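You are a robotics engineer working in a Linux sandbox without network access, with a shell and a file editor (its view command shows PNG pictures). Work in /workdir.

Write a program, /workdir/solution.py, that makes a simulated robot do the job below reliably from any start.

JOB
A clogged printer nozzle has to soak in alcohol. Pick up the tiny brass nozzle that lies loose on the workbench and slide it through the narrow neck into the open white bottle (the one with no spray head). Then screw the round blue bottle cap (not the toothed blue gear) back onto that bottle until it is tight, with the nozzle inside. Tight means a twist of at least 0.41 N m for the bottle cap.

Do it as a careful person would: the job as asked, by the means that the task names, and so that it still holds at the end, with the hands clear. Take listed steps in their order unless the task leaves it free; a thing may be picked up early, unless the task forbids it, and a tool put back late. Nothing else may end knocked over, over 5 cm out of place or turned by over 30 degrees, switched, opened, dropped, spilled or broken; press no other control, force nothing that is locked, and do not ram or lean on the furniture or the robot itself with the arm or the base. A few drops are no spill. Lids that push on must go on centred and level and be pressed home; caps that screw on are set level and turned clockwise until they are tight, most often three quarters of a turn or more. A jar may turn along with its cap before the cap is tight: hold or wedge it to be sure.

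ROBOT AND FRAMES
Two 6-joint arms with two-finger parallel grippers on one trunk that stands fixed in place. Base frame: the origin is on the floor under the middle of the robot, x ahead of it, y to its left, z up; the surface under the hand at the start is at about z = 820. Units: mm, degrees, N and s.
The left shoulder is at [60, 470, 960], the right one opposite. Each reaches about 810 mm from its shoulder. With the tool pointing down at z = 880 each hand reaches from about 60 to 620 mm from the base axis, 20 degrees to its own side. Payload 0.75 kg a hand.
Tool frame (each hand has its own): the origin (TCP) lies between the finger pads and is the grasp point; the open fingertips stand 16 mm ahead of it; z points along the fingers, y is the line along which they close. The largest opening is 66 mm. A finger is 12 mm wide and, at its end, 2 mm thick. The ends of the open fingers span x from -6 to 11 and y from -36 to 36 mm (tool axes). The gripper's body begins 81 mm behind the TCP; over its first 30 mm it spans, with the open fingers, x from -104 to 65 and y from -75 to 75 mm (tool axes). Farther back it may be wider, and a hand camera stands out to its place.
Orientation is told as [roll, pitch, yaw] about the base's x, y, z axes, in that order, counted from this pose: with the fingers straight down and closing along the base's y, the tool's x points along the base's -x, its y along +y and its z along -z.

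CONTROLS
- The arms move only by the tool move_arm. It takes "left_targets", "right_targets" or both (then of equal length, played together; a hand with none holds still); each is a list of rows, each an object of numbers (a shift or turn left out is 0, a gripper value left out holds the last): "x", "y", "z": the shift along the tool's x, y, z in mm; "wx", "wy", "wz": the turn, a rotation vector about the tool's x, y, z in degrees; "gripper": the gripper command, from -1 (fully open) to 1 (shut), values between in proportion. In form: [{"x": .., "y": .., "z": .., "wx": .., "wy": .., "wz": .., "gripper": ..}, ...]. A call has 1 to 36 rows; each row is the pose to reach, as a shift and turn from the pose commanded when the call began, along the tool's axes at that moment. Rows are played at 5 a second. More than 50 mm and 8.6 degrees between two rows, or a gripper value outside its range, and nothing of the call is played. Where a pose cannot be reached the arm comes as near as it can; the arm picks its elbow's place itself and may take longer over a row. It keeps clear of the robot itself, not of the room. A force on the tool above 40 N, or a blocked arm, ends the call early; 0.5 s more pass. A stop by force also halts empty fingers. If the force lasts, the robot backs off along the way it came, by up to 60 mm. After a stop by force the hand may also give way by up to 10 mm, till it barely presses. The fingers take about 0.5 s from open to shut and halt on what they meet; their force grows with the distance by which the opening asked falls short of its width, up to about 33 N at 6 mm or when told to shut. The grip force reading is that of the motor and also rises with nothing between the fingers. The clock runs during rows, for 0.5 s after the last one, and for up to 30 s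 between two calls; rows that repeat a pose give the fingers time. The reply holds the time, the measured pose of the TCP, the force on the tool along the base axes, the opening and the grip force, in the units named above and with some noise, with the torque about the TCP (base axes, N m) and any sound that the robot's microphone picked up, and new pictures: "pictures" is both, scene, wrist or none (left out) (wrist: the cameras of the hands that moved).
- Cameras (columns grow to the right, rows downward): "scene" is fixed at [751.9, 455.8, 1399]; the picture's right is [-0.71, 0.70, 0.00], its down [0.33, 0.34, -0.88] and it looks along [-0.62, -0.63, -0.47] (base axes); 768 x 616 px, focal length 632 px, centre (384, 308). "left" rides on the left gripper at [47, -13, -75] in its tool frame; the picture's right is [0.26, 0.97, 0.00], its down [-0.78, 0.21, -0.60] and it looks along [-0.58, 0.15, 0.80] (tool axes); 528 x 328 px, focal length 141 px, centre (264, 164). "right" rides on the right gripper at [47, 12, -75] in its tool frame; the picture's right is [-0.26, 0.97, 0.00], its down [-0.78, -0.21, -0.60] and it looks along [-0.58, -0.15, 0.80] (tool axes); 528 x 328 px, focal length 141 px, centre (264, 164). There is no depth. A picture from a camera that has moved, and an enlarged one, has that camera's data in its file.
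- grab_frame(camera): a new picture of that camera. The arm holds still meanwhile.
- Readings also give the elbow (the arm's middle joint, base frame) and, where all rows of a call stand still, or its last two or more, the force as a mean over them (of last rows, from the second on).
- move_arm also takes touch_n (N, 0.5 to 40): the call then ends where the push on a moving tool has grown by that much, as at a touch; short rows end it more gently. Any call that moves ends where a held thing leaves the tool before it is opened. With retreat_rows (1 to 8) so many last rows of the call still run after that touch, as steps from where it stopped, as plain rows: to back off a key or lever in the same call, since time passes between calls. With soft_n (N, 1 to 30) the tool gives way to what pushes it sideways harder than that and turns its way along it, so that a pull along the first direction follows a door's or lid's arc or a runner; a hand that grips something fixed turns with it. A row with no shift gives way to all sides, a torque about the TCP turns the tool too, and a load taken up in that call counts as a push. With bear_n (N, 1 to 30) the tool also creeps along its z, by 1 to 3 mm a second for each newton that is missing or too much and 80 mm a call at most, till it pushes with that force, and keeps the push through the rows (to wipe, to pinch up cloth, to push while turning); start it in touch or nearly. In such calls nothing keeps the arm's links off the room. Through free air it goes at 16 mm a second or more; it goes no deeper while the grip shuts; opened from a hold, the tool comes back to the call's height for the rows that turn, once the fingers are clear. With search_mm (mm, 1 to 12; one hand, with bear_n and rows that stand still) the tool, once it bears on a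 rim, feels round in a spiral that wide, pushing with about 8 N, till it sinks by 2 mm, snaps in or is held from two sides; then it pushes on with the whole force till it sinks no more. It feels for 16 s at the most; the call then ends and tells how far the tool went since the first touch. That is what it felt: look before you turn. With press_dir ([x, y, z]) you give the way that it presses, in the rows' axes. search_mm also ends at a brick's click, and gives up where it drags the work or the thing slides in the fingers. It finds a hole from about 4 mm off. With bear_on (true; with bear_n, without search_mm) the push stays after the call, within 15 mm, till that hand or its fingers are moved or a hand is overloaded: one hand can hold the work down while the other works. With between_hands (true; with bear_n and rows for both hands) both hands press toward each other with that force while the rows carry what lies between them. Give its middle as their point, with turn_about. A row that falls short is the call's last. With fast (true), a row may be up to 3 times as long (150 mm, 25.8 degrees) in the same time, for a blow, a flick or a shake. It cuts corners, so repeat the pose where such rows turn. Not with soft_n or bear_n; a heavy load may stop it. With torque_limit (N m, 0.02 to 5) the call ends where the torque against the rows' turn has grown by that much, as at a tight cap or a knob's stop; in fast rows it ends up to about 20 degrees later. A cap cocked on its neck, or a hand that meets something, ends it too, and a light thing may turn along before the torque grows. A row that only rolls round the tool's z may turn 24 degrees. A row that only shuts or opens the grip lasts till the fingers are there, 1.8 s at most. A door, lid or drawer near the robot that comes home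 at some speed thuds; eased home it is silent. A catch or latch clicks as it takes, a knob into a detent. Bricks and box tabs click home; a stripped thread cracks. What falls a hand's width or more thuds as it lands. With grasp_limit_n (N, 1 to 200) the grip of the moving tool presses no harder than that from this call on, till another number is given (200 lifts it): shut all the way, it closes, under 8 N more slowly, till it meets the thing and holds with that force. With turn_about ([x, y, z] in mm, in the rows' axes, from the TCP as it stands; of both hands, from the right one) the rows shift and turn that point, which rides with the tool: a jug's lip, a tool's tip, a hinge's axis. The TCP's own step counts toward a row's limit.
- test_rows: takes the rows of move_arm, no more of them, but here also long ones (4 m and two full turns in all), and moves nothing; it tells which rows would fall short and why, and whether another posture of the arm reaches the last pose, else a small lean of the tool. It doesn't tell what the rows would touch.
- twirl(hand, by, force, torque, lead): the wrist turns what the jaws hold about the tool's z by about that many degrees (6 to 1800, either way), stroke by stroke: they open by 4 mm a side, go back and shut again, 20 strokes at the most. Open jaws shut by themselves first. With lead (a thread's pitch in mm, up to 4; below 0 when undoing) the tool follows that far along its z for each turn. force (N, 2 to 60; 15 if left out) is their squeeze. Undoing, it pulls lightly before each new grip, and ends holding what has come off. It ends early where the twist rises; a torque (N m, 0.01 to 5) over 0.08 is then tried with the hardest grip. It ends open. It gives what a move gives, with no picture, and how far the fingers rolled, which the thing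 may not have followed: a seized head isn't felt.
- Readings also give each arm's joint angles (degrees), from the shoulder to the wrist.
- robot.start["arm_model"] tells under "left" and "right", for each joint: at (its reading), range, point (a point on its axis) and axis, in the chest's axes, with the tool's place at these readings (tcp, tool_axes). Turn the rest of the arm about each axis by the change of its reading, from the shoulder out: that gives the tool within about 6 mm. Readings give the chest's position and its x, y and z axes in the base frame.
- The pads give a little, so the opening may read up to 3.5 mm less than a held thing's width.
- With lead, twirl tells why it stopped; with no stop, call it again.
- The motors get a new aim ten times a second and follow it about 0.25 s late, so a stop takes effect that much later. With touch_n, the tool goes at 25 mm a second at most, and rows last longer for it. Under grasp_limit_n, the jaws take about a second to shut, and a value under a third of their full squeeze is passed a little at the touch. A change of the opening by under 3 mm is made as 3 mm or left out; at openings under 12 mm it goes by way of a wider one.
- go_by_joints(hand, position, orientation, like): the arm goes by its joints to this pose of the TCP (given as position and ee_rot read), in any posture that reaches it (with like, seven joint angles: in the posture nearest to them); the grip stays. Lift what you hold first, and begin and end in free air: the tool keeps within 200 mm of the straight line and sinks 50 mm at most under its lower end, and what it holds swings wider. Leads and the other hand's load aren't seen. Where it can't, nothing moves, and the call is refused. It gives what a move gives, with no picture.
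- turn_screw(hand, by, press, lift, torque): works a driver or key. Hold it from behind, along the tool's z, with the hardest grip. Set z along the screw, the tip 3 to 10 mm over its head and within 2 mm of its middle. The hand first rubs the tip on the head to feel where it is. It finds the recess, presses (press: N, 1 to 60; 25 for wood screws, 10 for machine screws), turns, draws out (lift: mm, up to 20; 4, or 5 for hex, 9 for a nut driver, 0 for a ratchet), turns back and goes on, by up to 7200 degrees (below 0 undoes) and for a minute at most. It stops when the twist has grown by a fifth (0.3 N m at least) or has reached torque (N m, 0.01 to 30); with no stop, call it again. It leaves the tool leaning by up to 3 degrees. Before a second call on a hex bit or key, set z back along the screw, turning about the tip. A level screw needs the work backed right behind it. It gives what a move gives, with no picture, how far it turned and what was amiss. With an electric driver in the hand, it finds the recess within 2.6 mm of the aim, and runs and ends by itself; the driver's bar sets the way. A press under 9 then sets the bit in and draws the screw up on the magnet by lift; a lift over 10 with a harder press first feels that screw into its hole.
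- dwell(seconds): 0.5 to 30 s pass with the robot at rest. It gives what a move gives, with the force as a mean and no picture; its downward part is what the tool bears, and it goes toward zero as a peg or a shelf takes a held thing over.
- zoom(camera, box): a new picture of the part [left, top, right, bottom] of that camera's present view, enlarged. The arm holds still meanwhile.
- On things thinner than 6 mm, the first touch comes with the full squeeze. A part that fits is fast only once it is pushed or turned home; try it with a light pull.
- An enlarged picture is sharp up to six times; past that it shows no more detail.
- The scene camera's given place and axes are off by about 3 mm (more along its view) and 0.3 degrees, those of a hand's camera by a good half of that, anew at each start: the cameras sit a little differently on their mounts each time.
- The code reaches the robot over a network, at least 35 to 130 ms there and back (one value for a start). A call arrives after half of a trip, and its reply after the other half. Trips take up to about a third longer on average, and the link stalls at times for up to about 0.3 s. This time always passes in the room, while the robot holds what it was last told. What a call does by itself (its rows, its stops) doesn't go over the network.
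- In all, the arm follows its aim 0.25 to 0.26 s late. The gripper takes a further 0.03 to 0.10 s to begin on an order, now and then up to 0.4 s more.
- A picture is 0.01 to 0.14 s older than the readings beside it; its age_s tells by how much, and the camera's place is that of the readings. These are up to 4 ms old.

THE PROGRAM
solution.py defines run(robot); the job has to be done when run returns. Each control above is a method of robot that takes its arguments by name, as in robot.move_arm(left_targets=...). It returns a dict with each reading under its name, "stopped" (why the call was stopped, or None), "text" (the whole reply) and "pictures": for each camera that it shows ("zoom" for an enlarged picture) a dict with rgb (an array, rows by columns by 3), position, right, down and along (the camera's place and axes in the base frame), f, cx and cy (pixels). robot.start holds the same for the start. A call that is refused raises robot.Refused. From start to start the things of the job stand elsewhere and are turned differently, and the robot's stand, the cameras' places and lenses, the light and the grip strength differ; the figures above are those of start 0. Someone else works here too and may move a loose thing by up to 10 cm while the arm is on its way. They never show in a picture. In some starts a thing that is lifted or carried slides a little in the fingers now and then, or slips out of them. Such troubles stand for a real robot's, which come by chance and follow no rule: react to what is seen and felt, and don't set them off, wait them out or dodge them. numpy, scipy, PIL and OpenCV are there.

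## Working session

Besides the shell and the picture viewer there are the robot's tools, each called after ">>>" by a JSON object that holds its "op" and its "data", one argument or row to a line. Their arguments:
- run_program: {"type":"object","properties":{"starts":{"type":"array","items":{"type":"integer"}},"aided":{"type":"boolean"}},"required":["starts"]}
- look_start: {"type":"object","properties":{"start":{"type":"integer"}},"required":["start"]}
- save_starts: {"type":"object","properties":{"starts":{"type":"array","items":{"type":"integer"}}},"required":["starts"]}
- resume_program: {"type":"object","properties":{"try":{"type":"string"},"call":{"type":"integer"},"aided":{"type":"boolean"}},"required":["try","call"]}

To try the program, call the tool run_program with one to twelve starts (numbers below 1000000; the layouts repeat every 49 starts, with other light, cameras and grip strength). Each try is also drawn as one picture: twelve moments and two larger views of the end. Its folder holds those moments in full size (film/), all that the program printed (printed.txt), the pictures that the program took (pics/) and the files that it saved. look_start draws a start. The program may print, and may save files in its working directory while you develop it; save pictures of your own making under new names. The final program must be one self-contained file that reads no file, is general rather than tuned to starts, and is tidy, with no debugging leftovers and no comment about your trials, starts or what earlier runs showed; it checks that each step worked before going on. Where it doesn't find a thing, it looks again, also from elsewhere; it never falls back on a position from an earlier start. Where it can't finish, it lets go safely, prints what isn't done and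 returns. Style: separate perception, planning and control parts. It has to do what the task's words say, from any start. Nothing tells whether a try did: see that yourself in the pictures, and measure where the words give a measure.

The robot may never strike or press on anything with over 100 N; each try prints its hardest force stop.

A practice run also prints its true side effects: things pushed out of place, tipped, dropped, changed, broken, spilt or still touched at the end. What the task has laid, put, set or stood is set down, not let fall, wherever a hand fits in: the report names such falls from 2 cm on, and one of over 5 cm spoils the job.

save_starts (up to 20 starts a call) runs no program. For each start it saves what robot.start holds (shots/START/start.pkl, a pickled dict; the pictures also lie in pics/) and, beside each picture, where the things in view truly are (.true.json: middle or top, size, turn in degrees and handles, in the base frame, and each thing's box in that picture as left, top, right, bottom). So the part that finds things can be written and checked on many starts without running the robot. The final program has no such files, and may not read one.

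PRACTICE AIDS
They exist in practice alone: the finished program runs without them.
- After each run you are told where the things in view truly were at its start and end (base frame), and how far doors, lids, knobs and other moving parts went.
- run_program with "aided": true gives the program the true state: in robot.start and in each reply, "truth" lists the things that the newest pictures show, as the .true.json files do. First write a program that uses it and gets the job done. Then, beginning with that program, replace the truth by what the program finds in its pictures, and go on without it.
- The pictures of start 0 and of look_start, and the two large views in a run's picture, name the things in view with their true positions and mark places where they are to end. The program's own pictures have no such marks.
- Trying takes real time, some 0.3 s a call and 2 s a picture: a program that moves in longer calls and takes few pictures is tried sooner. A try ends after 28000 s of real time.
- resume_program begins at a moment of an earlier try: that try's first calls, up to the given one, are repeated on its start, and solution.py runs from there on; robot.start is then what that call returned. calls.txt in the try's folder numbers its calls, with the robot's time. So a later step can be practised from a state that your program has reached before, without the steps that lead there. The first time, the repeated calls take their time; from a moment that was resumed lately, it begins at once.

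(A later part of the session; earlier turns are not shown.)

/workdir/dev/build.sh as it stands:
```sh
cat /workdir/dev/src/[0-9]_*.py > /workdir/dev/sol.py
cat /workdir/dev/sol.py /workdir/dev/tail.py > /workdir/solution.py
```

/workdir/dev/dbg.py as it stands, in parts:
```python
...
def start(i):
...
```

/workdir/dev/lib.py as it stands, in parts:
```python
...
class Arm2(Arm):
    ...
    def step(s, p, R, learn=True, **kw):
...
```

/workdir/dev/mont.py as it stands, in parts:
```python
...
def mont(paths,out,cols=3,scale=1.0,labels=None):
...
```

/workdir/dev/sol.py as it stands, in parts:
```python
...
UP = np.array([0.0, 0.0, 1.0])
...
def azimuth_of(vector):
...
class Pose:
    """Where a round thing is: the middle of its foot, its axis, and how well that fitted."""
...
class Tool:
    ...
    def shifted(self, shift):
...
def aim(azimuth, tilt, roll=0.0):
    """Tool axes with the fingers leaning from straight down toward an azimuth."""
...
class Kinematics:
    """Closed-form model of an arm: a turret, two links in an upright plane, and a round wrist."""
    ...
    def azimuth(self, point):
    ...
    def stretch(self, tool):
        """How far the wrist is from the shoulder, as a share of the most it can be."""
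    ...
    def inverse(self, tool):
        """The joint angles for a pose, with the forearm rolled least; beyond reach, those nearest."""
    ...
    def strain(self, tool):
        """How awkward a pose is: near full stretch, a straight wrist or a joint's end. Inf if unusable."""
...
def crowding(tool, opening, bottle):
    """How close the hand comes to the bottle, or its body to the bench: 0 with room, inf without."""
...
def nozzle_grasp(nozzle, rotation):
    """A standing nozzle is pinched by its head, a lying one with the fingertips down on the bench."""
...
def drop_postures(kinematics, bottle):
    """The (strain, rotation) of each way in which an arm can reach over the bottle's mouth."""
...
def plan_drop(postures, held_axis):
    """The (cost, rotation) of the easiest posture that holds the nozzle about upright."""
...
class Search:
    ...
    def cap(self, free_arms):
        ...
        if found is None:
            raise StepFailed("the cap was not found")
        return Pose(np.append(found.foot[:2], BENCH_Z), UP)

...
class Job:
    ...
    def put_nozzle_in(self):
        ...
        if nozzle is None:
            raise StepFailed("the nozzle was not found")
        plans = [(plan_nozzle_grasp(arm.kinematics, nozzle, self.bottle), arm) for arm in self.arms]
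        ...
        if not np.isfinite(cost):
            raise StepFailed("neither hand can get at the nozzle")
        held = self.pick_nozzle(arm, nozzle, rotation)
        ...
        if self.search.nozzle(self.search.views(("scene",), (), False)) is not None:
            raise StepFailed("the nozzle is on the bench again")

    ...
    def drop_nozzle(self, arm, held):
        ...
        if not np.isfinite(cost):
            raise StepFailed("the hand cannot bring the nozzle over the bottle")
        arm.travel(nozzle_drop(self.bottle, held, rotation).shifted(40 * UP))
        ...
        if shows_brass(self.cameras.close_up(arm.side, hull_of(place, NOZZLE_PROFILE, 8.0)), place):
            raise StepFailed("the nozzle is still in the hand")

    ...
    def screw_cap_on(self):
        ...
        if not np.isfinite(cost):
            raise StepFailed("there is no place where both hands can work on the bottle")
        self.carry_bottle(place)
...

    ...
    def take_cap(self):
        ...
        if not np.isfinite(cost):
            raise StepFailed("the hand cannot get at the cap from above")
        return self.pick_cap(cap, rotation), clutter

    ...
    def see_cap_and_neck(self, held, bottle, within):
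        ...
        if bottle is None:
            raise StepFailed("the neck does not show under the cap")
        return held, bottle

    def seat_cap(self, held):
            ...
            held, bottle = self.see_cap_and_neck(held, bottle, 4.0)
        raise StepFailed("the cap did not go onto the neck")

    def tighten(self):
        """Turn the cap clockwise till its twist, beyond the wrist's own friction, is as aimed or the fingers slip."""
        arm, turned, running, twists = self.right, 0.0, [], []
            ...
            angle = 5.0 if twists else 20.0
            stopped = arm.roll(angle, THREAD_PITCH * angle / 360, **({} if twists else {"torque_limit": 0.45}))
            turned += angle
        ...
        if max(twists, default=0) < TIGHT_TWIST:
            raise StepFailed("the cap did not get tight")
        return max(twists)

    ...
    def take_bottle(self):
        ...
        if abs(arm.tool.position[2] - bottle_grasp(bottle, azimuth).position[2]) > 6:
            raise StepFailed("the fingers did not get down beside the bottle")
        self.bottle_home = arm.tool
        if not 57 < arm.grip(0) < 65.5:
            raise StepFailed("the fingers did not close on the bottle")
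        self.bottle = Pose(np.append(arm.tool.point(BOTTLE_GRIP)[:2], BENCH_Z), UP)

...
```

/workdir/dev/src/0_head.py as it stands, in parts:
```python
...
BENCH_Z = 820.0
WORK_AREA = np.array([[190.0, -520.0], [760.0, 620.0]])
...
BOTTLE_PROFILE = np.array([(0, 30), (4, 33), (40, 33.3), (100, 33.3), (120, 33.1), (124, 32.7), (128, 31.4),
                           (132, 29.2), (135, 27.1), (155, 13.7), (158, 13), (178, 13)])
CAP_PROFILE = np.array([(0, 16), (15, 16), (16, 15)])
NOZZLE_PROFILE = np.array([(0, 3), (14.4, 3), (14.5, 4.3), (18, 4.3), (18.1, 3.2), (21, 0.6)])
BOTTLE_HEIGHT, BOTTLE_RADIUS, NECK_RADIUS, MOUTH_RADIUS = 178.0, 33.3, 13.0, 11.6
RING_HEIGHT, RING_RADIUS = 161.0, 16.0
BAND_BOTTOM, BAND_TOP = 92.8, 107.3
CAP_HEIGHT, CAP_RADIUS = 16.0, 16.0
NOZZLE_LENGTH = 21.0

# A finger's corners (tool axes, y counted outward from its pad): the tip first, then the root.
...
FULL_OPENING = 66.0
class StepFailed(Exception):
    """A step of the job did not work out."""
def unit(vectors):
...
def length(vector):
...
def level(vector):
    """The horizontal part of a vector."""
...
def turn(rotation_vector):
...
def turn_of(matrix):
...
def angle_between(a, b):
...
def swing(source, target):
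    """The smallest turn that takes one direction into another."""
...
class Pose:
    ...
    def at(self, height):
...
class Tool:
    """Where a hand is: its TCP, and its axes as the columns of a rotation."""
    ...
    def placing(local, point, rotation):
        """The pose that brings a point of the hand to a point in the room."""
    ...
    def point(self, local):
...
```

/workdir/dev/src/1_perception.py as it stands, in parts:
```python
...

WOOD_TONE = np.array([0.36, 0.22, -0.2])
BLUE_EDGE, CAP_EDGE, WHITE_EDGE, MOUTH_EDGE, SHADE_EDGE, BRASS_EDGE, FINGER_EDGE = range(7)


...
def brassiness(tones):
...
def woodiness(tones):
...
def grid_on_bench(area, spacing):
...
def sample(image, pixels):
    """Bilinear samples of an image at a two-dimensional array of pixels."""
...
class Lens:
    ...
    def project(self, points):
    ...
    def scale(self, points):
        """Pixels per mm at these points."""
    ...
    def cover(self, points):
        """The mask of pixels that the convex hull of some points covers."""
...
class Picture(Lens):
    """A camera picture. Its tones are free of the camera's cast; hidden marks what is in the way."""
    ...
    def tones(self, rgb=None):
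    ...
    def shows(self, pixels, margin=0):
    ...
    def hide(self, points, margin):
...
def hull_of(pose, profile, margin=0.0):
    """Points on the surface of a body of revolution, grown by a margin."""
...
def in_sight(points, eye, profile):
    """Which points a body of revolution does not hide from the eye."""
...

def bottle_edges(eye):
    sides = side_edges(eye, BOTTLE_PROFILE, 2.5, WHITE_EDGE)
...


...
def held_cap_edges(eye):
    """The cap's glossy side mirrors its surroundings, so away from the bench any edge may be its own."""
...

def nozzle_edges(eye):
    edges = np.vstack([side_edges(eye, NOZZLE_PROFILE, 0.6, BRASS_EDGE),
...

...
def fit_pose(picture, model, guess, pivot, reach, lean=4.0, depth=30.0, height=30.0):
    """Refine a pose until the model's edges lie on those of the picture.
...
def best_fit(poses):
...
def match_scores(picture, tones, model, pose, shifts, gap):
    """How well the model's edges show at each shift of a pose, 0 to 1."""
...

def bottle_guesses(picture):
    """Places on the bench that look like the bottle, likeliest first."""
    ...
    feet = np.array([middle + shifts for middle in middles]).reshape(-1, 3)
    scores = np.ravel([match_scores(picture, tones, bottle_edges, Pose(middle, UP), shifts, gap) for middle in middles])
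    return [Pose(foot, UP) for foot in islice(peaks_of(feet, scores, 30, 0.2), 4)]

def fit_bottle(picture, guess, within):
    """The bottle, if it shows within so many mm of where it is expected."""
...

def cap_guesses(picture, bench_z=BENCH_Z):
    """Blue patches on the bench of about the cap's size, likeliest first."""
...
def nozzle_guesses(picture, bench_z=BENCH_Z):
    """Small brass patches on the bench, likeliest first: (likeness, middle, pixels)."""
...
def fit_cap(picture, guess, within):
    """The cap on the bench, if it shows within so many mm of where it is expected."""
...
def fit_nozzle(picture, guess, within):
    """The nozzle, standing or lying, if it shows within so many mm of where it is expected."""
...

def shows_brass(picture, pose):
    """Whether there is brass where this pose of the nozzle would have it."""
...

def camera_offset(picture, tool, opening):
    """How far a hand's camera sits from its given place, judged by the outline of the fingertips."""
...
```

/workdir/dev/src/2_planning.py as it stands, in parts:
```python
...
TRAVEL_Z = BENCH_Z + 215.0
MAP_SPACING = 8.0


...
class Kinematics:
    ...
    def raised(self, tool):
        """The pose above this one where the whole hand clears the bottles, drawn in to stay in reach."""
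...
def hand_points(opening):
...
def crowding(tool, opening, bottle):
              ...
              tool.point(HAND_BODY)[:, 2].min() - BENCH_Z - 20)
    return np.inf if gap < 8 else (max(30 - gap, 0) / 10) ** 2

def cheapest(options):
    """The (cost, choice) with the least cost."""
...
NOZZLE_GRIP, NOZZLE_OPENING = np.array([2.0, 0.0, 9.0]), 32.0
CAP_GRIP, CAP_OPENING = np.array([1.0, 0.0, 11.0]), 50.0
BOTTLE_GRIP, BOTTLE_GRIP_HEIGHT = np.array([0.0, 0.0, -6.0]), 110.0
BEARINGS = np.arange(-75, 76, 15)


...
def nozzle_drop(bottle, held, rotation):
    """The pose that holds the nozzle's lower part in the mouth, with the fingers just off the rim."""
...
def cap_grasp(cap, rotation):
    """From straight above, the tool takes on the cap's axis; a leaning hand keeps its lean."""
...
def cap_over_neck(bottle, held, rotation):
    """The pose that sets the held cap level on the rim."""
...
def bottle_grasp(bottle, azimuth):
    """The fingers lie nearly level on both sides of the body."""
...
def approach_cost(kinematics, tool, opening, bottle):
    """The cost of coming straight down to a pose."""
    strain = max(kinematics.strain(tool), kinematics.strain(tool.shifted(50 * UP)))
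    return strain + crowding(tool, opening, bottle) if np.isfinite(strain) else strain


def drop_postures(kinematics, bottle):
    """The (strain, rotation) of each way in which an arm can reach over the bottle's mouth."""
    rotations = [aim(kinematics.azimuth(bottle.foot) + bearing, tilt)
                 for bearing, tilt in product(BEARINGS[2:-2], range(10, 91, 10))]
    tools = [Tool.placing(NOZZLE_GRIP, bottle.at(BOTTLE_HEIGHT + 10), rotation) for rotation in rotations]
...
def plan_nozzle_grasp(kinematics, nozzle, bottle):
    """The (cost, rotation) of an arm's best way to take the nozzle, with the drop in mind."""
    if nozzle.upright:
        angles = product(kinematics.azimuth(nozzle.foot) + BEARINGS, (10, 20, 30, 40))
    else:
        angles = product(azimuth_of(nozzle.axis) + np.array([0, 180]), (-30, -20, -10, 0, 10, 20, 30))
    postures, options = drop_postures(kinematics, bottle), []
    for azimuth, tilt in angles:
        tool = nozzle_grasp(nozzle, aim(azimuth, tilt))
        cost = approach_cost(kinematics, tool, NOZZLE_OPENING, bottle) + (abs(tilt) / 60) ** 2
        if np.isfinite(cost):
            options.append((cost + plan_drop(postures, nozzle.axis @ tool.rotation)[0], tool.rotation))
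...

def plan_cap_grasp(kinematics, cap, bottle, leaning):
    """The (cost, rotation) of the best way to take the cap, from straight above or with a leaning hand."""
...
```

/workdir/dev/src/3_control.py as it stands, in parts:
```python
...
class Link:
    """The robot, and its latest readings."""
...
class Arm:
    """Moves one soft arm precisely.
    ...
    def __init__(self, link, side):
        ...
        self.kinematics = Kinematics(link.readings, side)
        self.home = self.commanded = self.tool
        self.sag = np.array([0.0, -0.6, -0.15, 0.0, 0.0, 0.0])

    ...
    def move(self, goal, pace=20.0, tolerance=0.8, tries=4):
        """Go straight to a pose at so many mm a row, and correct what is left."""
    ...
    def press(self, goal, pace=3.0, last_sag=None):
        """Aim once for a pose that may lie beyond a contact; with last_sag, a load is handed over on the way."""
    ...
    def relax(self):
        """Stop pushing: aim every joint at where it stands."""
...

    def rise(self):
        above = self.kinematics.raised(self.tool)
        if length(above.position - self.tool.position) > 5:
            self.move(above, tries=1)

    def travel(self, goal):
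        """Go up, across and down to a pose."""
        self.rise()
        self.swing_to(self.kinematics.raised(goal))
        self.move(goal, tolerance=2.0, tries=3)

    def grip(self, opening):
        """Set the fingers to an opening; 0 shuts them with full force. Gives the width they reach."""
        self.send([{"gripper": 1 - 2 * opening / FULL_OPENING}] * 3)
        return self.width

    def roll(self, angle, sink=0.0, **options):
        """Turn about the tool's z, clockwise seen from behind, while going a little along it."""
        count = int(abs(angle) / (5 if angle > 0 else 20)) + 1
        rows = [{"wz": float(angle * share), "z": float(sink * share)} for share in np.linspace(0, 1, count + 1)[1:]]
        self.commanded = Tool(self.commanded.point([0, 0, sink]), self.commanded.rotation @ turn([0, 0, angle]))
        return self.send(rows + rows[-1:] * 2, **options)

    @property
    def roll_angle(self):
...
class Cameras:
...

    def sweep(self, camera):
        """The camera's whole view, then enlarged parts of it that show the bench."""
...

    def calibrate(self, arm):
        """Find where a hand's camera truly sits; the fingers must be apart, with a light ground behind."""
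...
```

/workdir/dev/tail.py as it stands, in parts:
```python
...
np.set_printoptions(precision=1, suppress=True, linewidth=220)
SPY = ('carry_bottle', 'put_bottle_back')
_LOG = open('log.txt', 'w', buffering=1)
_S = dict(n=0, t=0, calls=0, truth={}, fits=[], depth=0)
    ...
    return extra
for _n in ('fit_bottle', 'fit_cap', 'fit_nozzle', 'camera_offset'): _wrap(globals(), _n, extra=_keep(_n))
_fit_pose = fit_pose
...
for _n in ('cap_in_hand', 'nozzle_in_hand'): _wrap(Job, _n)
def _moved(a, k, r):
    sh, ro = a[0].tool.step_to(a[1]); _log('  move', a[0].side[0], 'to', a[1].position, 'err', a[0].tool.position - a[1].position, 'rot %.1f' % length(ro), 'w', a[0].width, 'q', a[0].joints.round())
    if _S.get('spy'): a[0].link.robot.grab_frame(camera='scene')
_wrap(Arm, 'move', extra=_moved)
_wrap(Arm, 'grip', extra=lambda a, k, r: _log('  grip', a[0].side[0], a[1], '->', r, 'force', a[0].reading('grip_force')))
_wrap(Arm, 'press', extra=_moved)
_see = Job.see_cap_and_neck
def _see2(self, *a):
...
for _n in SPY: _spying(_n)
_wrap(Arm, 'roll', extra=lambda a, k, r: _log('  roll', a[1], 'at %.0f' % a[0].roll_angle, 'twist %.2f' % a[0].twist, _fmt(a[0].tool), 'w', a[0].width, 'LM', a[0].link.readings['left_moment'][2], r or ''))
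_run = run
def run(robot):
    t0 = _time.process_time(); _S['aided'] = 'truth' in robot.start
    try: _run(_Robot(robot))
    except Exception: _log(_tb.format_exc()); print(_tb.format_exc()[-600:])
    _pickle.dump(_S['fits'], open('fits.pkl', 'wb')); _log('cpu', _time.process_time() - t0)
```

```bash
cd /workdir; sed -n '/plan_capping_place/,$p' runs/019_start15/log.txt | grep -v "fit_pose\|cap_in_hand\|fit_bottle\|TRUE brass" | cut -c1-150 | awk '!/TRUE bottle cap/ || NR>45'
```

```text
[115.5 c104]    = plan_capping_place (2.02, [325. -75. 820.])
[115.5 c104]    > carry_bottle [325. -75. 820.]
[119.5 c106]        move l to [408.2   6.3 949. ] err [ 0.1 -0.1  0.2] rot 0.4 w 61.2 q [ 54.  27. 113.   2. -45.  -4.]
[119.5 c107]         TRUE alcohol bottle [412.0, 20.0, 931.0] 0 -178.0
[123.5 c108]        move l to [327.7 -80.3 949. ] err [-0.8  0.5  0.1] rot 0.5 w 61.2 q [ 64.  31. 105.   1. -40.  -4.]
[123.5 c109]         TRUE alcohol bottle [332.0, -67.0, 931.0] 0 171.0
[126.9 c110]        move l to [327.7 -80.3 927. ] err [ 1.4 -0.3  0.6] rot 0.7 w 61.2 q [ 64.  34. 105.   2. -44.  -4.]
[126.9 c111]         TRUE alcohol bottle [335.0, -68.0, 909.0] 0 172.0
[129.5 c113]        grip l 66.0 -> 66.0 force 0.0
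[130.9 c114]      grip l 0 -> 61.2 force 33.1
[130.9 c114]    > seat_cap Pose([ 1.2 -0.3 18.6] [ -0.2   0.2 -57.3] q0.96)
[138.7 c117]        move r to [ 325.6  -75.9 1051.6] err [-0.4  1.6 -0.4] rot 0.2 w 30.0 q [  56.   25.   57.    0.   98. -150.]
[138.7 c118]        CAP-NECK [-8.4 -6.8 35.4] tilt [-0.1 -0. ]
[142.4 c120]        move r to [ 333.6  -67.5 1033.9] err [-1.5  0.5 -1.6] rot 0.2 w 30.0 q [  56.   27.   58.    0.   96. -150.]
[142.4 c121]        CAP-NECK [-0.8  0.5 16.7] tilt [-0.4 -0.6]
[145.3 c123]        move r to [ 333.   -67.6 1023.6] err [ 0.5  0.4 -1.9] rot 0.4 w 30.0 q [  56.   26.   60.   -0.   94. -150.]
[145.3 c124]        CAP-NECK [ 0.7 -0.   6.1] tilt [-0.8 -0.7]
[146.9 c125]        move r to [ 332.8  -67.3 1018.6] err [ 0.5  0.  -0.3] rot 0.3 w 30.0 q [  56.   26.   61.    1.   92. -150.]
[146.9 c126]        CAP-NECK [0.5 0.5 2.5] tilt [-0.1 -0.5]
[148.3 c127]        move r to [ 332.8  -67.8 1018.8] err [-0.1 -0.  -0.5] rot 0.3 w 30.0 q [  56.   26.   61.    0.   92. -150.]
[148.3 c128]        CAP-NECK [-0.  -0.3  2.6] tilt [-0.5 -1. ]
[150.8 c129]        move r to [ 332.8  -67.7 1008.7] err [0.1 0.4 2. ] rot 0.2 w 30.0 q [  56.   26.   63.    0.   91. -150.]
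[150.8 c130]        CAP-NECK [ 0.6  0.6 -4.4] tilt [-0.7 -1.4]
[153.2 c131]        move r to [ 332.5  -67.8 1000.6] err [ 0.6 -0.3  4.9] rot 0.5 w 30.0 q [  55.   25.   65.    1.   89. -151.]
[153.2 c132]        CAP-NECK [-0.1 -0.  -9.9] tilt [ 0.4 -3.1]
[153.2 c132]    = seat_cap (Pose([ 1.6 -0.1 18.1] [ -3.   -1.9 -57.2] q0.87), Pose([335.5 -65.2 819.3] [-0.3 -0.6 57.3] q0.92))
[153.2 c132]    > tighten
[155.3 c133]        roll 20.0 at -131 twist 0.05 Tool([ 332.9  -67.9 1005.5] z[ -0.2   1.8 -57.3]) w 30.0 LM -0.05 
[157.3 c134]        roll 20.0 at -111 twist 0.04 Tool([ 332.6  -67.7 1005.4] z[ -0.2   1.9 -57.3]) w 30.0 LM -0.03 
[159.3 c135]        roll 20.0 at -91 twist 0.06 Tool([ 332.3  -67.5 1005.4] z[ -0.3   2.  -57.3]) w 30.0 LM 0.07 
[161.2 c136]        roll 20.0 at -71 twist 0.05 Tool([ 332.2  -67.4 1005.3] z[ -0.3   2.  -57.3]) w 30.0 LM 0.0 
[163.2 c137]        roll 20.0 at -51 twist 0.07 Tool([ 332.3  -67.4 1005.3] z[ -0.2   2.  -57.3]) w 30.0 LM -0.02 
[165.1 c138]        roll 20.0 at -31 twist 0.07 Tool([ 332.7  -67.7 1005.2] z[ -0.2   2.  -57.3]) w 30.0 LM -0.05 
[167.1 c139]        roll 20.0 at -11 twist 0.09 Tool([ 333.1  -68.2 1005.1] z[ -0.    1.9 -57.3]) w 30.0 LM 0.05 
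[169.1 c140]        roll 20.0 at 9 twist 0.08 Tool([ 333.7  -68.5 1005. ] z[  0.    1.8 -57.3]) w 30.0 LM 0.01 
[171.0 c141]        roll 20.0 at 29 twist 0.10 Tool([ 334.4  -69.4 1004.5] z[  0.    1.8 -57.3]) w 30.0 LM -0.07 
[173.0 c142]        roll 20.0 at 49 twist 0.07 Tool([ 334.8  -69.8 1004.2] z[ -0.1   1.7 -57.3]) w 30.0 LM -0.04 
[175.0 c143]        roll 20.0 at 69 twist 0.07 Tool([ 335.4  -70.6 1004.1] z[ -0.1   1.7 -57.3]) w 30.0 LM -0.1 
[176.9 c144]        roll 20.0 at 89 twist 0.05 Tool([ 335.5  -70.6 1003.1] z[ -0.    1.7 -57.3]) w 30.0 LM 0.04 
[179.4 c145]         TEXT stopped in row 6 (right hand): the torque grew by the amount asked; the commanded pose is now the measured one
[179.4 c145]        roll 20.0 at 106 twist 0.09 Tool([ 335.   -71.  1002.8] z[ -0.2   1.7 -57.3]) w 30.0 LM -0.06 stopped in row 6 (right hand): the t
[180.7 c146]        roll 5.0 at 109 twist 0.71 Tool([ 334.8  -71.  1002.7] z[ -0.1   1.5 -57.3]) w 30.0 LM -0.53 
[180.7 c146]    = tighten 0.64
[182.1 c147]      grip r 50.0 -> 50.0 force 0.0
[184.1 c148]      move r to [ 335.1  -71.2 1032.6] err [-2.2 -0.8  7.5] rot 1.3 w 50.0 q [ 55.  24.  61.   1.  93. 112.]
[185.2 c149]      move r to [ 332.9  -72.  1052.1] err [-0.8  0.5  5.4] rot 0.9 w 50.0 q [ 55.  24.  57.   2.  96. 112.]
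[192.9 c153]      move r to [ 300.8 -470.2 1158.4] err [ 1.3  0.8 -0.7] rot 0.2 w 50.0 q [ -0. -19.  91.   0. 109.   0.]
[192.9 c153]    > put_bottle_back
[192.9 c153]      > carry_bottle [404.7  11.5 820. ]
[196.8 c155]          move l to [327.4 -81.7 950.8] err [-0.7 -0.7 -1.1] rot 0.4 w 61.2 q [ 65.  31. 105.   1. -41.  -5.]
[196.8 c156]           TRUE alcohol bottle [332.0, -69.0, 930.0] 2 171.0
[196.8 c156]           TRUE bottle cap [332.0, -71.0, 1015.0] 2 -175.0
[202.0 c158]          move l to [406.8   5.3 950.8] err [-0.2 -0.4  2.7] rot 0.4 w 61.2 q [ 54.  27. 113.   2. -45.  -5.]
[202.0 c159]           TRUE alcohol bottle [410.0, 19.0, 934.0] 1 -177.0
[202.0 c159]           TRUE bottle cap [410.0, 18.0, 1019.0] 1 -164.0
[205.7 c160]          move l to [406.8   5.3 928.8] err [-0.8 -0.7 -0.1] rot 0.7 w 61.2 q [ 54.  30. 113.   1. -49.  -5.]
[205.7 c161]           TRUE alcohol bottle [410.0, 20.0, 910.0] 1 -178.0
[205.7 c161]           TRUE bottle cap [409.0, 17.0, 994.0] 1 -164.0
[208.1 c163]          grip l 66.0 -> 66.0 force 0.0
[210.4 c165]        grip l 66.0 -> 66.0 force 0.1
[213.6 c166]        move l to [405.3   3.6 969. ] err [-1.2 -1.4 -0.1] rot 1.0 w 66.0 q [ 54.  25. 113.  -0. -42.  -6.]
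[215.1 c167]        move l to [ 404.1    2.2 1013.9] err [-1.  -1.  -1.8] rot 0.8 w 66.0 q [ 54.  19. 112.  -1. -35.  -6.]
[216.9 c168]        move l to [ 362.2   57.7 1012.1] err [-0.3 -1.   3. ] rot 0.9 w 66.0 q [ 54.   9. 127.  -1. -41.  -7.]
[218.9 c169]        move l to [ 361.9   56.7 1100.8] err [-1.1 -0.5  2.3] rot 0.9 w 66.0 q [ 54.  -2. 120.  -2. -23.  -7.]
[225.9 c173]        move l to [ 265.1  118.3 1184.4] err [ 0.5 -0.2  0.3] rot 0.1 w 66.0 q [ 60.  20.  37.  -0. 124.  60.]
[225.9 c173]  cpu 11.63370744
```

```bash
cd /workdir && for s in 6 9; do echo == $s; grep "CAP-NECK\|roll\|tighten" runs/019_start$s/log.txt | sed 's/Tool(//; s/z\[.*\])//' | cut -c14-110; done
```

```text
== 6
       CAP-NECK [ 0.5 -1.5 33.3] tilt [-1.4 -2.8]
       CAP-NECK [ 1. -1. 19.] tilt [-0.8 -0.4]
       CAP-NECK [ 0.3 -2.   6.7] tilt [-0.6 -0.6]
       CAP-NECK [-0.7  1.1  4.9] tilt [-0.3 -0.5]
       CAP-NECK [0.4 0.1 3.1] tilt [-0.6 -0.3]
       CAP-NECK [-0.1  1.  -5.6] tilt [-0.3 -0.6]
       CAP-NECK [ -1.3  -0.1 -11.1] tilt [ 0.8 -1.8]
   > tighten
       roll 20.0 at -132 twist 0.08 [ 369.  -104.8 1007.7]  w 30.2 LM 0.05 
       roll 20.0 at -112 twist 0.07 [ 369.1 -104.4 1007.6]  w 30.2 LM -0.07 
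       roll 20.0 at -92 twist 0.08 [ 369.  -104.3 1007.5]  w 30.2 LM 0.06 
       roll 20.0 at -72 twist 0.04 [ 369.  -104.3 1007.3]  w 30.2 LM 0.02 
       roll 20.0 at -51 twist 0.08 [ 369.3 -104.5 1007.1]  w 30.2 LM 0.04 
       roll 20.0 at -32 twist 0.05 [ 369.4 -104.8 1006.9]  w 30.2 LM 0.06 
       roll 20.0 at -12 twist 0.07 [ 369.8 -105.2 1006.7]  w 30.2 LM -0.07 
       roll 20.0 at 9 twist 0.09 [ 370.4 -105.7 1006.5]  w 30.2 LM 0.02 
       roll 20.0 at 28 twist 0.07 [ 370.8 -106.2 1006.3]  w 30.2 LM -0.01 
       roll 20.0 at 48 twist 0.09 [ 370.9 -107.  1005.7]  w 30.2 LM -0.02 
       roll 20.0 at 68 twist 0.08 [ 371.  -107.5 1005.4]  w 30.2 LM -0.02 
       roll 20.0 at 89 twist 0.07 [ 370.6 -107.6 1005.4]  w 30.2 LM -0.02 
       roll 20.0 at 107 twist 0.62 [ 370.2 -107.5 1005. ]  w 30.2 LM -0.51 
   = tighten 0.55
== 9
       CAP-NECK [-8.8  1.5 38.3] tilt [3.  0.5]
       CAP-NECK [-1.  -0.9 18.6] tilt [-0.1 -1.2]
       CAP-NECK [ 0.6 -0.2  8.5] tilt [-0.  0.]
       CAP-NECK [0.3 0.1 2.3] tilt [-0.1 -0.8]
       CAP-NECK [-0.1 -0.4 -8.2] tilt [ 0.  -1.2]
       CAP-NECK [ -0.4  -0.3 -10.7] tilt [ 0.7 -3.1]
   > tighten
       roll 20.0 at -131 twist 0.08 [ 289.7  -46.3 1003. ]  w 30.0 LM -0.18 
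       roll 20.0 at -111 twist 0.04 [ 289.1  -45.8 1002.6]  w 30.0 LM -0.15 
       roll 20.0 at -91 twist 0.09 [ 289.3  -45.2 1002.2]  w 30.0 LM -0.1 
       roll 20.0 at -71 twist 0.11 [ 289.2  -44.9 1002. ]  w 30.0 LM 0.01 
       roll 20.0 at -51 twist 0.08 [ 289.7  -44.6 1001.9]  w 30.0 LM 0.0 
       roll 20.0 at -31 twist 0.08 [ 290.1  -44.7 1001.7]  w 30.0 LM -0.03 
       roll 20.0 at -11 twist 0.06 [ 290.3  -45.1 1001.3]  w 30.0 LM 0.01 
       roll 20.0 at 9 twist 0.06 [ 290.8  -45.4 1001.1]  w 30.0 LM -0.05 
       roll 20.0 at 29 twist 0.08 [ 291.3  -45.7 1001.1]  w 30.0 LM 0.0 
       roll 20.0 at 49 twist 0.08 [ 291.6  -46.1 1000.8]  w 30.0 LM -0.03 
       roll 20.0 at 69 twist 0.07 [ 291.7  -46.6 1000.2]  w 30.0 LM 0.0 
       roll 20.0 at 89 twist 0.04 [ 291.7  -47.  1000. ]  w 30.0 LM 0.02 
       roll 20.0 at 107 twist 0.62 [ 290.7  -46.8 1000. ]  w 30.0 LM -0.45 
   = tighten 0.54
```

```bash
cd /workdir/dev && cat > t.py <<'EOF'
from dbg import *
np.set_printoptions(precision=0)
for i in (8,24,28,3,7):
    s,T=start(i); K=[Kinematics(s,x) for x in ('left','right')]
    n=Pose(np.r_[T['brass nozzle']['centre'][:2],820.],UP); b=Pose(np.r_[T['alcohol bottle']['centre'][:2],820.],UP)
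    print('layout',i,'toward bottle',round(azimuth_of(b.foot-n.foot)),'arm az',[round(k.azimuth(n.foot)) for k in K])
    for k,name in zip(K,'LR'):
        post=drop_postures(k,b); rows=[]
        for az,tilt,roll in product(range(-180,180,15),(20,30,40,50,60,70),(0,180,90,-90)):
            t=nozzle_grasp(n,aim(az,tilt,roll)); c=crowding(t,32,b)
            if not np.isfinite(c): continue
            j=k.inverse(t); st=k.strain(t); st2=k.strain(t.shifted(50*UP))
            if k.stretch(t)>0.985 or (j<k.limits[:,0]+3).any() or (j>k.limits[:,1]-3).any(): continue
            d=plan_drop(post,n.axis@t.rotation)[0]
            rows.append((c+min(d,20)+min(st,5)+min(st2,5),az,tilt,roll,round(c,1),round(st,1),round(st2,1),round(d,1),j))
        for r in sorted(rows,key=lambda r:r[0])[:4]: print('  ',name,*r[1:])
print(K[0].limits,K[0].hand)
EOF
python t.py
```

```text
layout 8 toward bottle -120 arm az [-36, 56]
   L -120 30 -90 2.4 0.3 0.3 2.1 [ 24.  45.  67.  31.  74. -16.]
   L -120 30 90 2.5 0.3 0.3 2.1 [ 24.  44.  69.  31.  73. 163.]
   L -105 30 -90 3.3 0.3 0.3 2.1 [24. 40. 77. 34. 62. -7.]
   L -120 30 180 1.4 0.3 0.3 4.1 [24. 45. 68. 31. 73. 73.]
layout 24 toward bottle 100 arm az [-54, 55]
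   R 120 40 90 4.7 0.5 0.5 6.6 [42. 50. 63. 44. 65. -6.]
   R 105 40 90 4.7 0.6 0.5 6.6 [44. 43. 76. 47. 50.  1.]
   R 75 40 90 4.7 0.8 0.3 6.6 [50. 35. 91. 45. 23. 28.]
   R 90 40 90 4.7 0.7 0.5 6.6 [46. 38. 85. 49. 36. 11.]
layout 28 toward bottle -96 arm az [-47, 59]
   L -90 30 -90 3.0 0.4 0.3 2.2 [ 37.  27. 100.  38.  40.  10.]
   L -90 30 90 3.0 0.4 0.3 2.2 [  38.   27.  101.   39.   39. -170.]
   L -105 30 -90 3.2 0.4 0.3 2.2 [36. 31. 93. 37. 51. -2.]
   L -90 30 180 1.9 0.4 0.3 4.1 [ 37.  27. 101.  39.  40. 100.]
layout 3 toward bottle 25 arm az [-53, 60]
   L 30 30 -90 1.3 0.3 0.3 2.0 [  65.   40.   78.  -32.   69. -161.]
   L 30 30 90 1.3 0.3 0.3 2.0 [ 65.  40.  76. -32.  70.  18.]
   L 15 30 90 1.5 0.3 0.3 2.0 [ 65.  35.  85. -35.  59.   8.]
   L 30 30 0 3.9 0.3 0.3 0.0 [ 65.  40.  77. -32.  70. 108.]
   R 30 30 0 3.9 0.2 0.1 1.1 [ 66.  44.  69. -25.  45.  50.]
   R 15 30 0 4.0 0.3 0.3 1.1 [ 68.  48.  61. -29.  55.  67.]
   R 90 30 0 4.8 0.2 0.1 1.1 [ 55.  44.  69.  24.  44. -49.]
   R 30 30 180 1.0 0.2 0.1 inf [  66.   44.   70.  -25.   44. -129.]
layout 7 toward bottle -33 arm az [-53, 65]
   L -30 30 90 1.2 0.7 0.2 2.0 [ 59.  17. 118. -39.  23. -28.]
   L -30 30 -90 1.2 0.7 0.2 2.0 [ 59.  17. 118. -39.  23. 152.]
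   L -30 30 0 3.8 0.6 0.2 0.0 [ 59.  17. 117. -38.  23.  62.]
   L -15 30 90 2.1 0.5 0.3 2.0 [ 63.  20. 113. -43.  33.  -9.]
   R 30 30 0 4.8 0.5 0.9 0.5 [ 71.  52.  54. -24.  53.  52.]
   R 30 30 -90 4.4 0.5 0.9 4.1 [ 71.  52.  54. -24.  53. -38.]
   R 45 40 90 4.7 0.3 0.2 inf [ 70.  44.  74. -33.  29. 139.]
   R 30 40 -90 4.7 0.5 0.4 inf [ 73.  48.  65. -40.  43. -22.]
[[-175.  175.]
 [-104.   70.]
 [   2.  178.]
 [-175.  175.]
 [-105.  126.]
 [-175.  175.]] 199.71214284564675
```

```bash
cd /workdir/dev && cp -r src src_v1 && python - <<'EOF'
p='src/0_head.py'; s=open(p).read()
s=s.replace('''CAP_HEIGHT, CAP_RADIUS = 16.0, 16.0
''','''CAP_HEIGHT, CAP_RADIUS = 16.0, 16.0
CAP_SEAT_DEPTH, CAP_TIGHT_DEPTH, THREAD_PITCH = 9.5, 12.0, 4.0
''')
open(p,'w').write(s)

p='src/1_perception.py'; s=open(p).read()
s=s.replace('''def nozzle_edges(eye):''','''def capped_bottle_edges(eye):
    seat = (BOTTLE_HEIGHT - (CAP_SEAT_DEPTH + CAP_TIGHT_DEPTH) / 2) * UP
    body, cap = bottle_edges(eye), held_cap_edges(eye - seat)
    body = body[(body[:, 2] < seat[2]) & in_sight(body[:, :3] - seat, eye - seat, CAP_PROFILE)]
    cap[:, :3] += seat
    return np.vstack([body, cap[in_sight(cap[:, :3], eye, BOTTLE_PROFILE)]])


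def nozzle_edges(eye):''')
s=s.replace("def bottle_guesses(picture):","def bottle_guesses(picture, model):").replace("match_scores(picture, tones, bottle_edges, Pose(middle, UP), shifts, gap)","match_scores(picture, tones, model, Pose(middle, UP), shifts, gap)")
a=s.index("def fit_bottle("); b=s.index("def cap_guesses(")
s=s[:a]+s[a:b].replace("def fit_bottle(picture, guess, within):","def fit_bottle(picture, guess, within, model):").replace("bottle_edges","model")+s[b:]
a=s.index("def shows_brass("); b=s.index("def camera_offset(")
s=s[:a]+'''def fit_held(picture, model, tool, held, pivot):
    """A small thing's pose in the hand; it may have slid down or swung about the line of the grip."""
    def fit(angle, slide):
        middle, axis = tool.point(held.at(pivot)) - slide * UP, tool.rotation @ turn([0, angle, 0]) @ held.axis
        return fit_pose(picture, model, Pose(middle - pivot * axis, axis), pivot, 3.0, lean=4.0, depth=3.0)

    best = fit(0, 0)
    if best.quality < 0.7:
        others = best_fit(fit(angle, slide) for angle, slide in product((-40, -25, -12, 0, 12, 25, 40), (0, 3, 6)))
        best = others if others.quality > best.quality + 0.1 else best
    return tool.held(best) if best.quality > 0.45 else None


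def cap_depth(picture, bottle):
    """How far down the neck the cap sits; None if it does not show there, level."""
    fits = [fit_pose(picture, held_cap_edges, Pose(bottle.at(BOTTLE_HEIGHT - depth), bottle.axis), CAP_HEIGHT / 2, 2.5,
                     lean=2.0, depth=2.0) for depth in (CAP_TIGHT_DEPTH, CAP_SEAT_DEPTH / 2, 0)]
    cap = best_fit(fits)
    if cap.quality < 0.5 or angle_between(cap.axis, bottle.axis) > 7:
        return None
    middle = cap.at(CAP_HEIGHT / 2)
    ways = np.column_stack([bottle.axis, unit(middle - picture.eye)])
    return BOTTLE_HEIGHT + CAP_HEIGHT / 2 - float(np.linalg.lstsq(ways, middle - bottle.foot, rcond=None)[0][0])


def shows_brass(picture, pose):
    """Whether there is brass where this pose of the nozzle would have it."""
    there = picture.cover(hull_of(pose, NOZZLE_PROFILE, 3.0))
    return (brassiness(picture.tones()[there]) > 0.3).sum() > 15 * picture.scale(pose.foot) ** 2


def cluttered_points(scene, hands, bottle):
    """The points of a grid where there is no bare bench. The hands' pictures fill in behind the bottle."""
    def wooden(picture):
        pixels = picture.project(points)
        wood = sample(woodiness(picture.tones()).astype(np.float32), pixels[None])[0] > 0.5
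        return (wood & picture.shows(pixels)).reshape(shape)

    points = grid_on_bench(MAP_AREA, MAP_SPACING)
    shape = len(np.unique(points[:, 1])), -1
    scene.hide(hull_of(bottle, BOTTLE_PROFILE, 6.0), 0)
    bare, unseen = wooden(scene), ~scene.shows(scene.project(points)).reshape(shape)
    bare |= unseen & np.any([wooden(picture) for picture in hands], axis=0)
    bare |= (np.linalg.norm(points - bottle.foot, axis=1) < BOTTLE_RADIUS + 10).reshape(shape)
    return points[ndimage.binary_opening(~bare, np.ones((2, 2))).ravel()]


'''+s[b:]
s=s.replace('''WOOD_TONE = np.array([0.36, 0.22, -0.2])
''','''WOOD_TONE = np.array([0.36, 0.22, -0.2])
MAP_AREA, MAP_SPACING = np.array([[150.0, -400.0], [650.0, 400.0]]), 6.0
''')
open(p,'w').write(s)

p='src/2_planning.py'; s=open(p).read()
s=s.replace("MAP_SPACING = 8.0\n","")
s=s.replace("    return np.inf if gap < 8 else (max(30 - gap, 0) / 10) ** 2","    return np.inf if gap < 15 else (max(35 - gap, 0) / 10) ** 2")
s=s.replace('''        angles = product(kinematics.azimuth(nozzle.foot) + BEARINGS, (10, 20, 30, 40))
    else:
        angles = product(azimuth_of(nozzle.axis) + np.array([0, 180]), (-30, -20, -10, 0, 10, 20, 30))
    postures, options = drop_postures(kinematics, bottle), []
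    for azimuth, tilt in angles:
        tool = nozzle_grasp(nozzle, aim(azimuth, tilt))
        cost = approach_cost(kinematics, tool, NOZZLE_OPENING, bottle) + (abs(tilt) / 60) ** 2
''','''        angles = product(kinematics.azimuth(nozzle.foot) + np.arange(-120, 121, 15), (10, 20, 30, 40))
    else:
        angles = product(azimuth_of(nozzle.axis) + np.array([0, 180]), (-30, -20, -10, 0, 10, 20, 30))
    postures, options = drop_postures(kinematics, bottle), []
    for azimuth, tilt in angles:
        tool = nozzle_grasp(nozzle, aim(azimuth, tilt))
        cost = approach_cost(kinematics, tool, NOZZLE_OPENING, bottle) + (tilt / 60) ** 2
''')
s=s.replace("BEARINGS = np.arange(-75, 76, 15)\n","CROWDED = 4.0\n").replace("product(BEARINGS[2:-2], range(10, 91, 10))","product(range(-45, 46, 15), range(10, 91, 10))")
s=s.replace('''    strain = max(kinematics.strain(tool), kinematics.strain(tool.shifted(50 * UP)))
    return strain + crowding(tool, opening, bottle) if np.isfinite(strain) else strain
''','''    strain = max(kinematics.strain(tool), kinematics.strain(tool.shifted(50 * UP)))
    if not np.isfinite(strain):
        return strain
    return strain + (kinematics.inverse(tool)[5] / 120) ** 2 + crowding(tool, opening, bottle)
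''')
a=s.index("def plan_cap_grasp(")
s=s[:a]+'''def plan_cap_grasp(kinematics, cap, bottle):
    """The (cost, rotation) of the best way to take the cap: from straight above, if need be with a leaning hand."""
    options = []
    for bearing, tilt in product(range(-135, 136, 15), (0, 15, 30)):
        tool = cap_grasp(cap, aim(kinematics.azimuth(cap.foot) + bearing, tilt))
        cost = approach_cost(kinematics, tool, CAP_OPENING, bottle) + (1.5 + tilt / 30 if tilt else 0)
        options.append((cost, tool.rotation))
    return cheapest(options)


def plan_seating(kinematics, bottle, held):
    """The (cost, rotation) for setting the cap on: with the wrist wound back, or leaning toward its own shoulder."""
    options, outward = [], unit(level(bottle.foot - kinematics.shoulder))
    for roll in range(-150, 151, 30):
        rotation = aim(kinematics.azimuth(bottle.foot), 0, roll)
        tool = cap_over_neck(bottle, held, rotation)
        strain = max(kinematics.strain(tool.shifted(gap * UP)) for gap in (-10, 35))
        options.append((strain + roll / 200 - 8 * tool.rotation[:, 2] @ outward, rotation))
    return cheapest(options)


def distances_to_lane(points, start, end):
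    shares = np.clip((points - start) @ (end - start) / max(length(end - start) ** 2, 1), 0, 1)
    return np.linalg.norm(level(points - start - shares[..., None] * (end - start)), axis=-1)


def plan_bottle_place(holder, bottle, clutter, drawback):
    """The (cost, place) of a bare place near by, with a bare way to it, that suits the holding arm and a purpose."""
    def cluttered(start, end, radius):
        return (distances_to_lane(clutter, start, end) < radius).sum() * MAP_SPACING ** 2 / 150

    options = []
    for foot in [bottle.foot, *grid_on_bench(MAP_AREA + [[70], [-70]], 15.0)]:
        cost = drawback(foot) if length(foot - bottle.foot) < 400 else np.inf
        if np.isfinite(cost):
            cost += holder.strain(bottle_grasp(Pose(foot, UP), holder.azimuth(foot))) + length(foot - bottle.foot) / 60
            options.append((cost + cluttered(foot, foot, 60) / 2 + cluttered(bottle.foot, foot, 42), foot))
    return cheapest(options)


def plan_capping_place(holder, turner, bottle, clutter):
    """A place where the turning arm can stand straight above the bottle."""
    return plan_bottle_place(holder, bottle, clutter, lambda foot: turner.strain(
        Tool(foot + (BOTTLE_HEIGHT + 45) * UP, aim(turner.azimuth(foot), 0))))


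def plan_place_aside(holder, bottle, thing, clutter):
    """A place that leaves room for a hand around a thing, and is reached without coming nearer to it."""
    def drawback(foot):
        away = (foot - bottle.foot) @ level(bottle.foot - thing.foot) >= 0
        return 0.0 if away and length(level(foot - thing.foot)) > 150 else np.inf

    return plan_bottle_place(holder, bottle, clutter, drawback)


def high_pose(kinematics, inward, reach, z):
    """A pose at some angle inward of straight ahead of the shoulder, with the fingers down."""
    azimuth = -inward * np.sign(kinematics.shoulder[1])
    return Tool(level(kinematics.shoulder) + turn([0, 0, azimuth]) @ [reach, 0, z], aim(azimuth, 5))


def rest_pose(kinematics):
    return high_pose(kinematics, 18, 290, TRAVEL_Z + 90)


def lookouts(kinematics):
    """Poses from which a hand's camera covers its side of the bench."""
    return [high_pose(kinematics, inward, reach, TRAVEL_Z + 40) for inward, reach in ((35, 380), (52, 450), (18, 400))]


'''
open(p,'w').write(s)

p='src/3_control.py'; s=open(p).read()
s=s.replace("        self.home = self.commanded = self.tool\n","        self.commanded = self.tool\n")
a=s.index("    def rise("); b=s.index("    def grip(")
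s=s[:a]+'''    def rise(self):
        above = self.kinematics.raised(self.tool)
        if length(above.position - self.tool.position) > 8:
            self.move(above, tries=1)

    def hover(self, goal):
        """Go up and across, to well above a pose."""
        self.rise()
        self.swing_to(self.kinematics.raised(goal))

    def descend(self, goal):
        self.move(goal, tolerance=2.0, tries=3)

    def travel(self, goal):
        self.hover(goal)
        self.descend(goal)

    def rest(self):
        """Go out of the way of the other arm and of the cameras' view."""
        goal = rest_pose(self.kinematics)
        if length(goal.position - self.tool.position) > 30:
            self.travel(goal)

'''+s[b:]
a=s.index("    def sweep("); b=s.index("    def calibrate(")
s=s[:a]+'''    def tiles(self, camera):
        """Enlarged pictures of the parts of a camera's view that show the bench."""
        lens = self.lens(camera)
        bench = lens.project(grid_on_bench(WORK_AREA, 20.0))
        size = lens.size // 3
        for corner in product(*(np.linspace(0, whole - part, 4) for whole, part in zip(lens.size, size))):
            corner = np.round(corner)
            if np.all((bench > corner) & (bench < corner + size), axis=1).sum() > 20:
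                yield self.picture(camera, np.r_[corner, corner + size])

'''+s[b:]
open(p,'w').write(s)
EOF
cat > src/4_job.py <<'EOF'
# ======================================================================================
# The job
# ======================================================================================

TIGHT_TWIST, AIMED_TWIST = 0.41, 0.55
CARRY_LIFT, CARRY_STAGE = 14.0, 28.0
ATTEMPTS = 6


def chosen(plan, complaint):
    """The choice of a (cost, choice) plan that is feasible."""
    if not np.isfinite(plan[0]):
        raise StepFailed(complaint)
    return plan[1]


def home_in(arm, see, pose, goal_for, heights, tolerance):
    """Come down to a goal in stages, looking afresh at each at the thing that sets it. Gives the thing's last pose."""
    def look(within):
        found = see(arm.side, pose, within) or see(arm.side, pose, within + 12)
        if found is None or abs(found.axis @ pose.axis) < 0.8:
            raise StepFailed(f"what the {arm.side} hand was heading for is not where it was")
        return found

    pose = look(25.0)
    for height in heights:
        arm.move(goal_for(pose).shifted(height * UP), pace=max(height / 2, 4), tolerance=1 + height / 15, tries=2)
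        pose = look(4.0)
    for _ in range(4):
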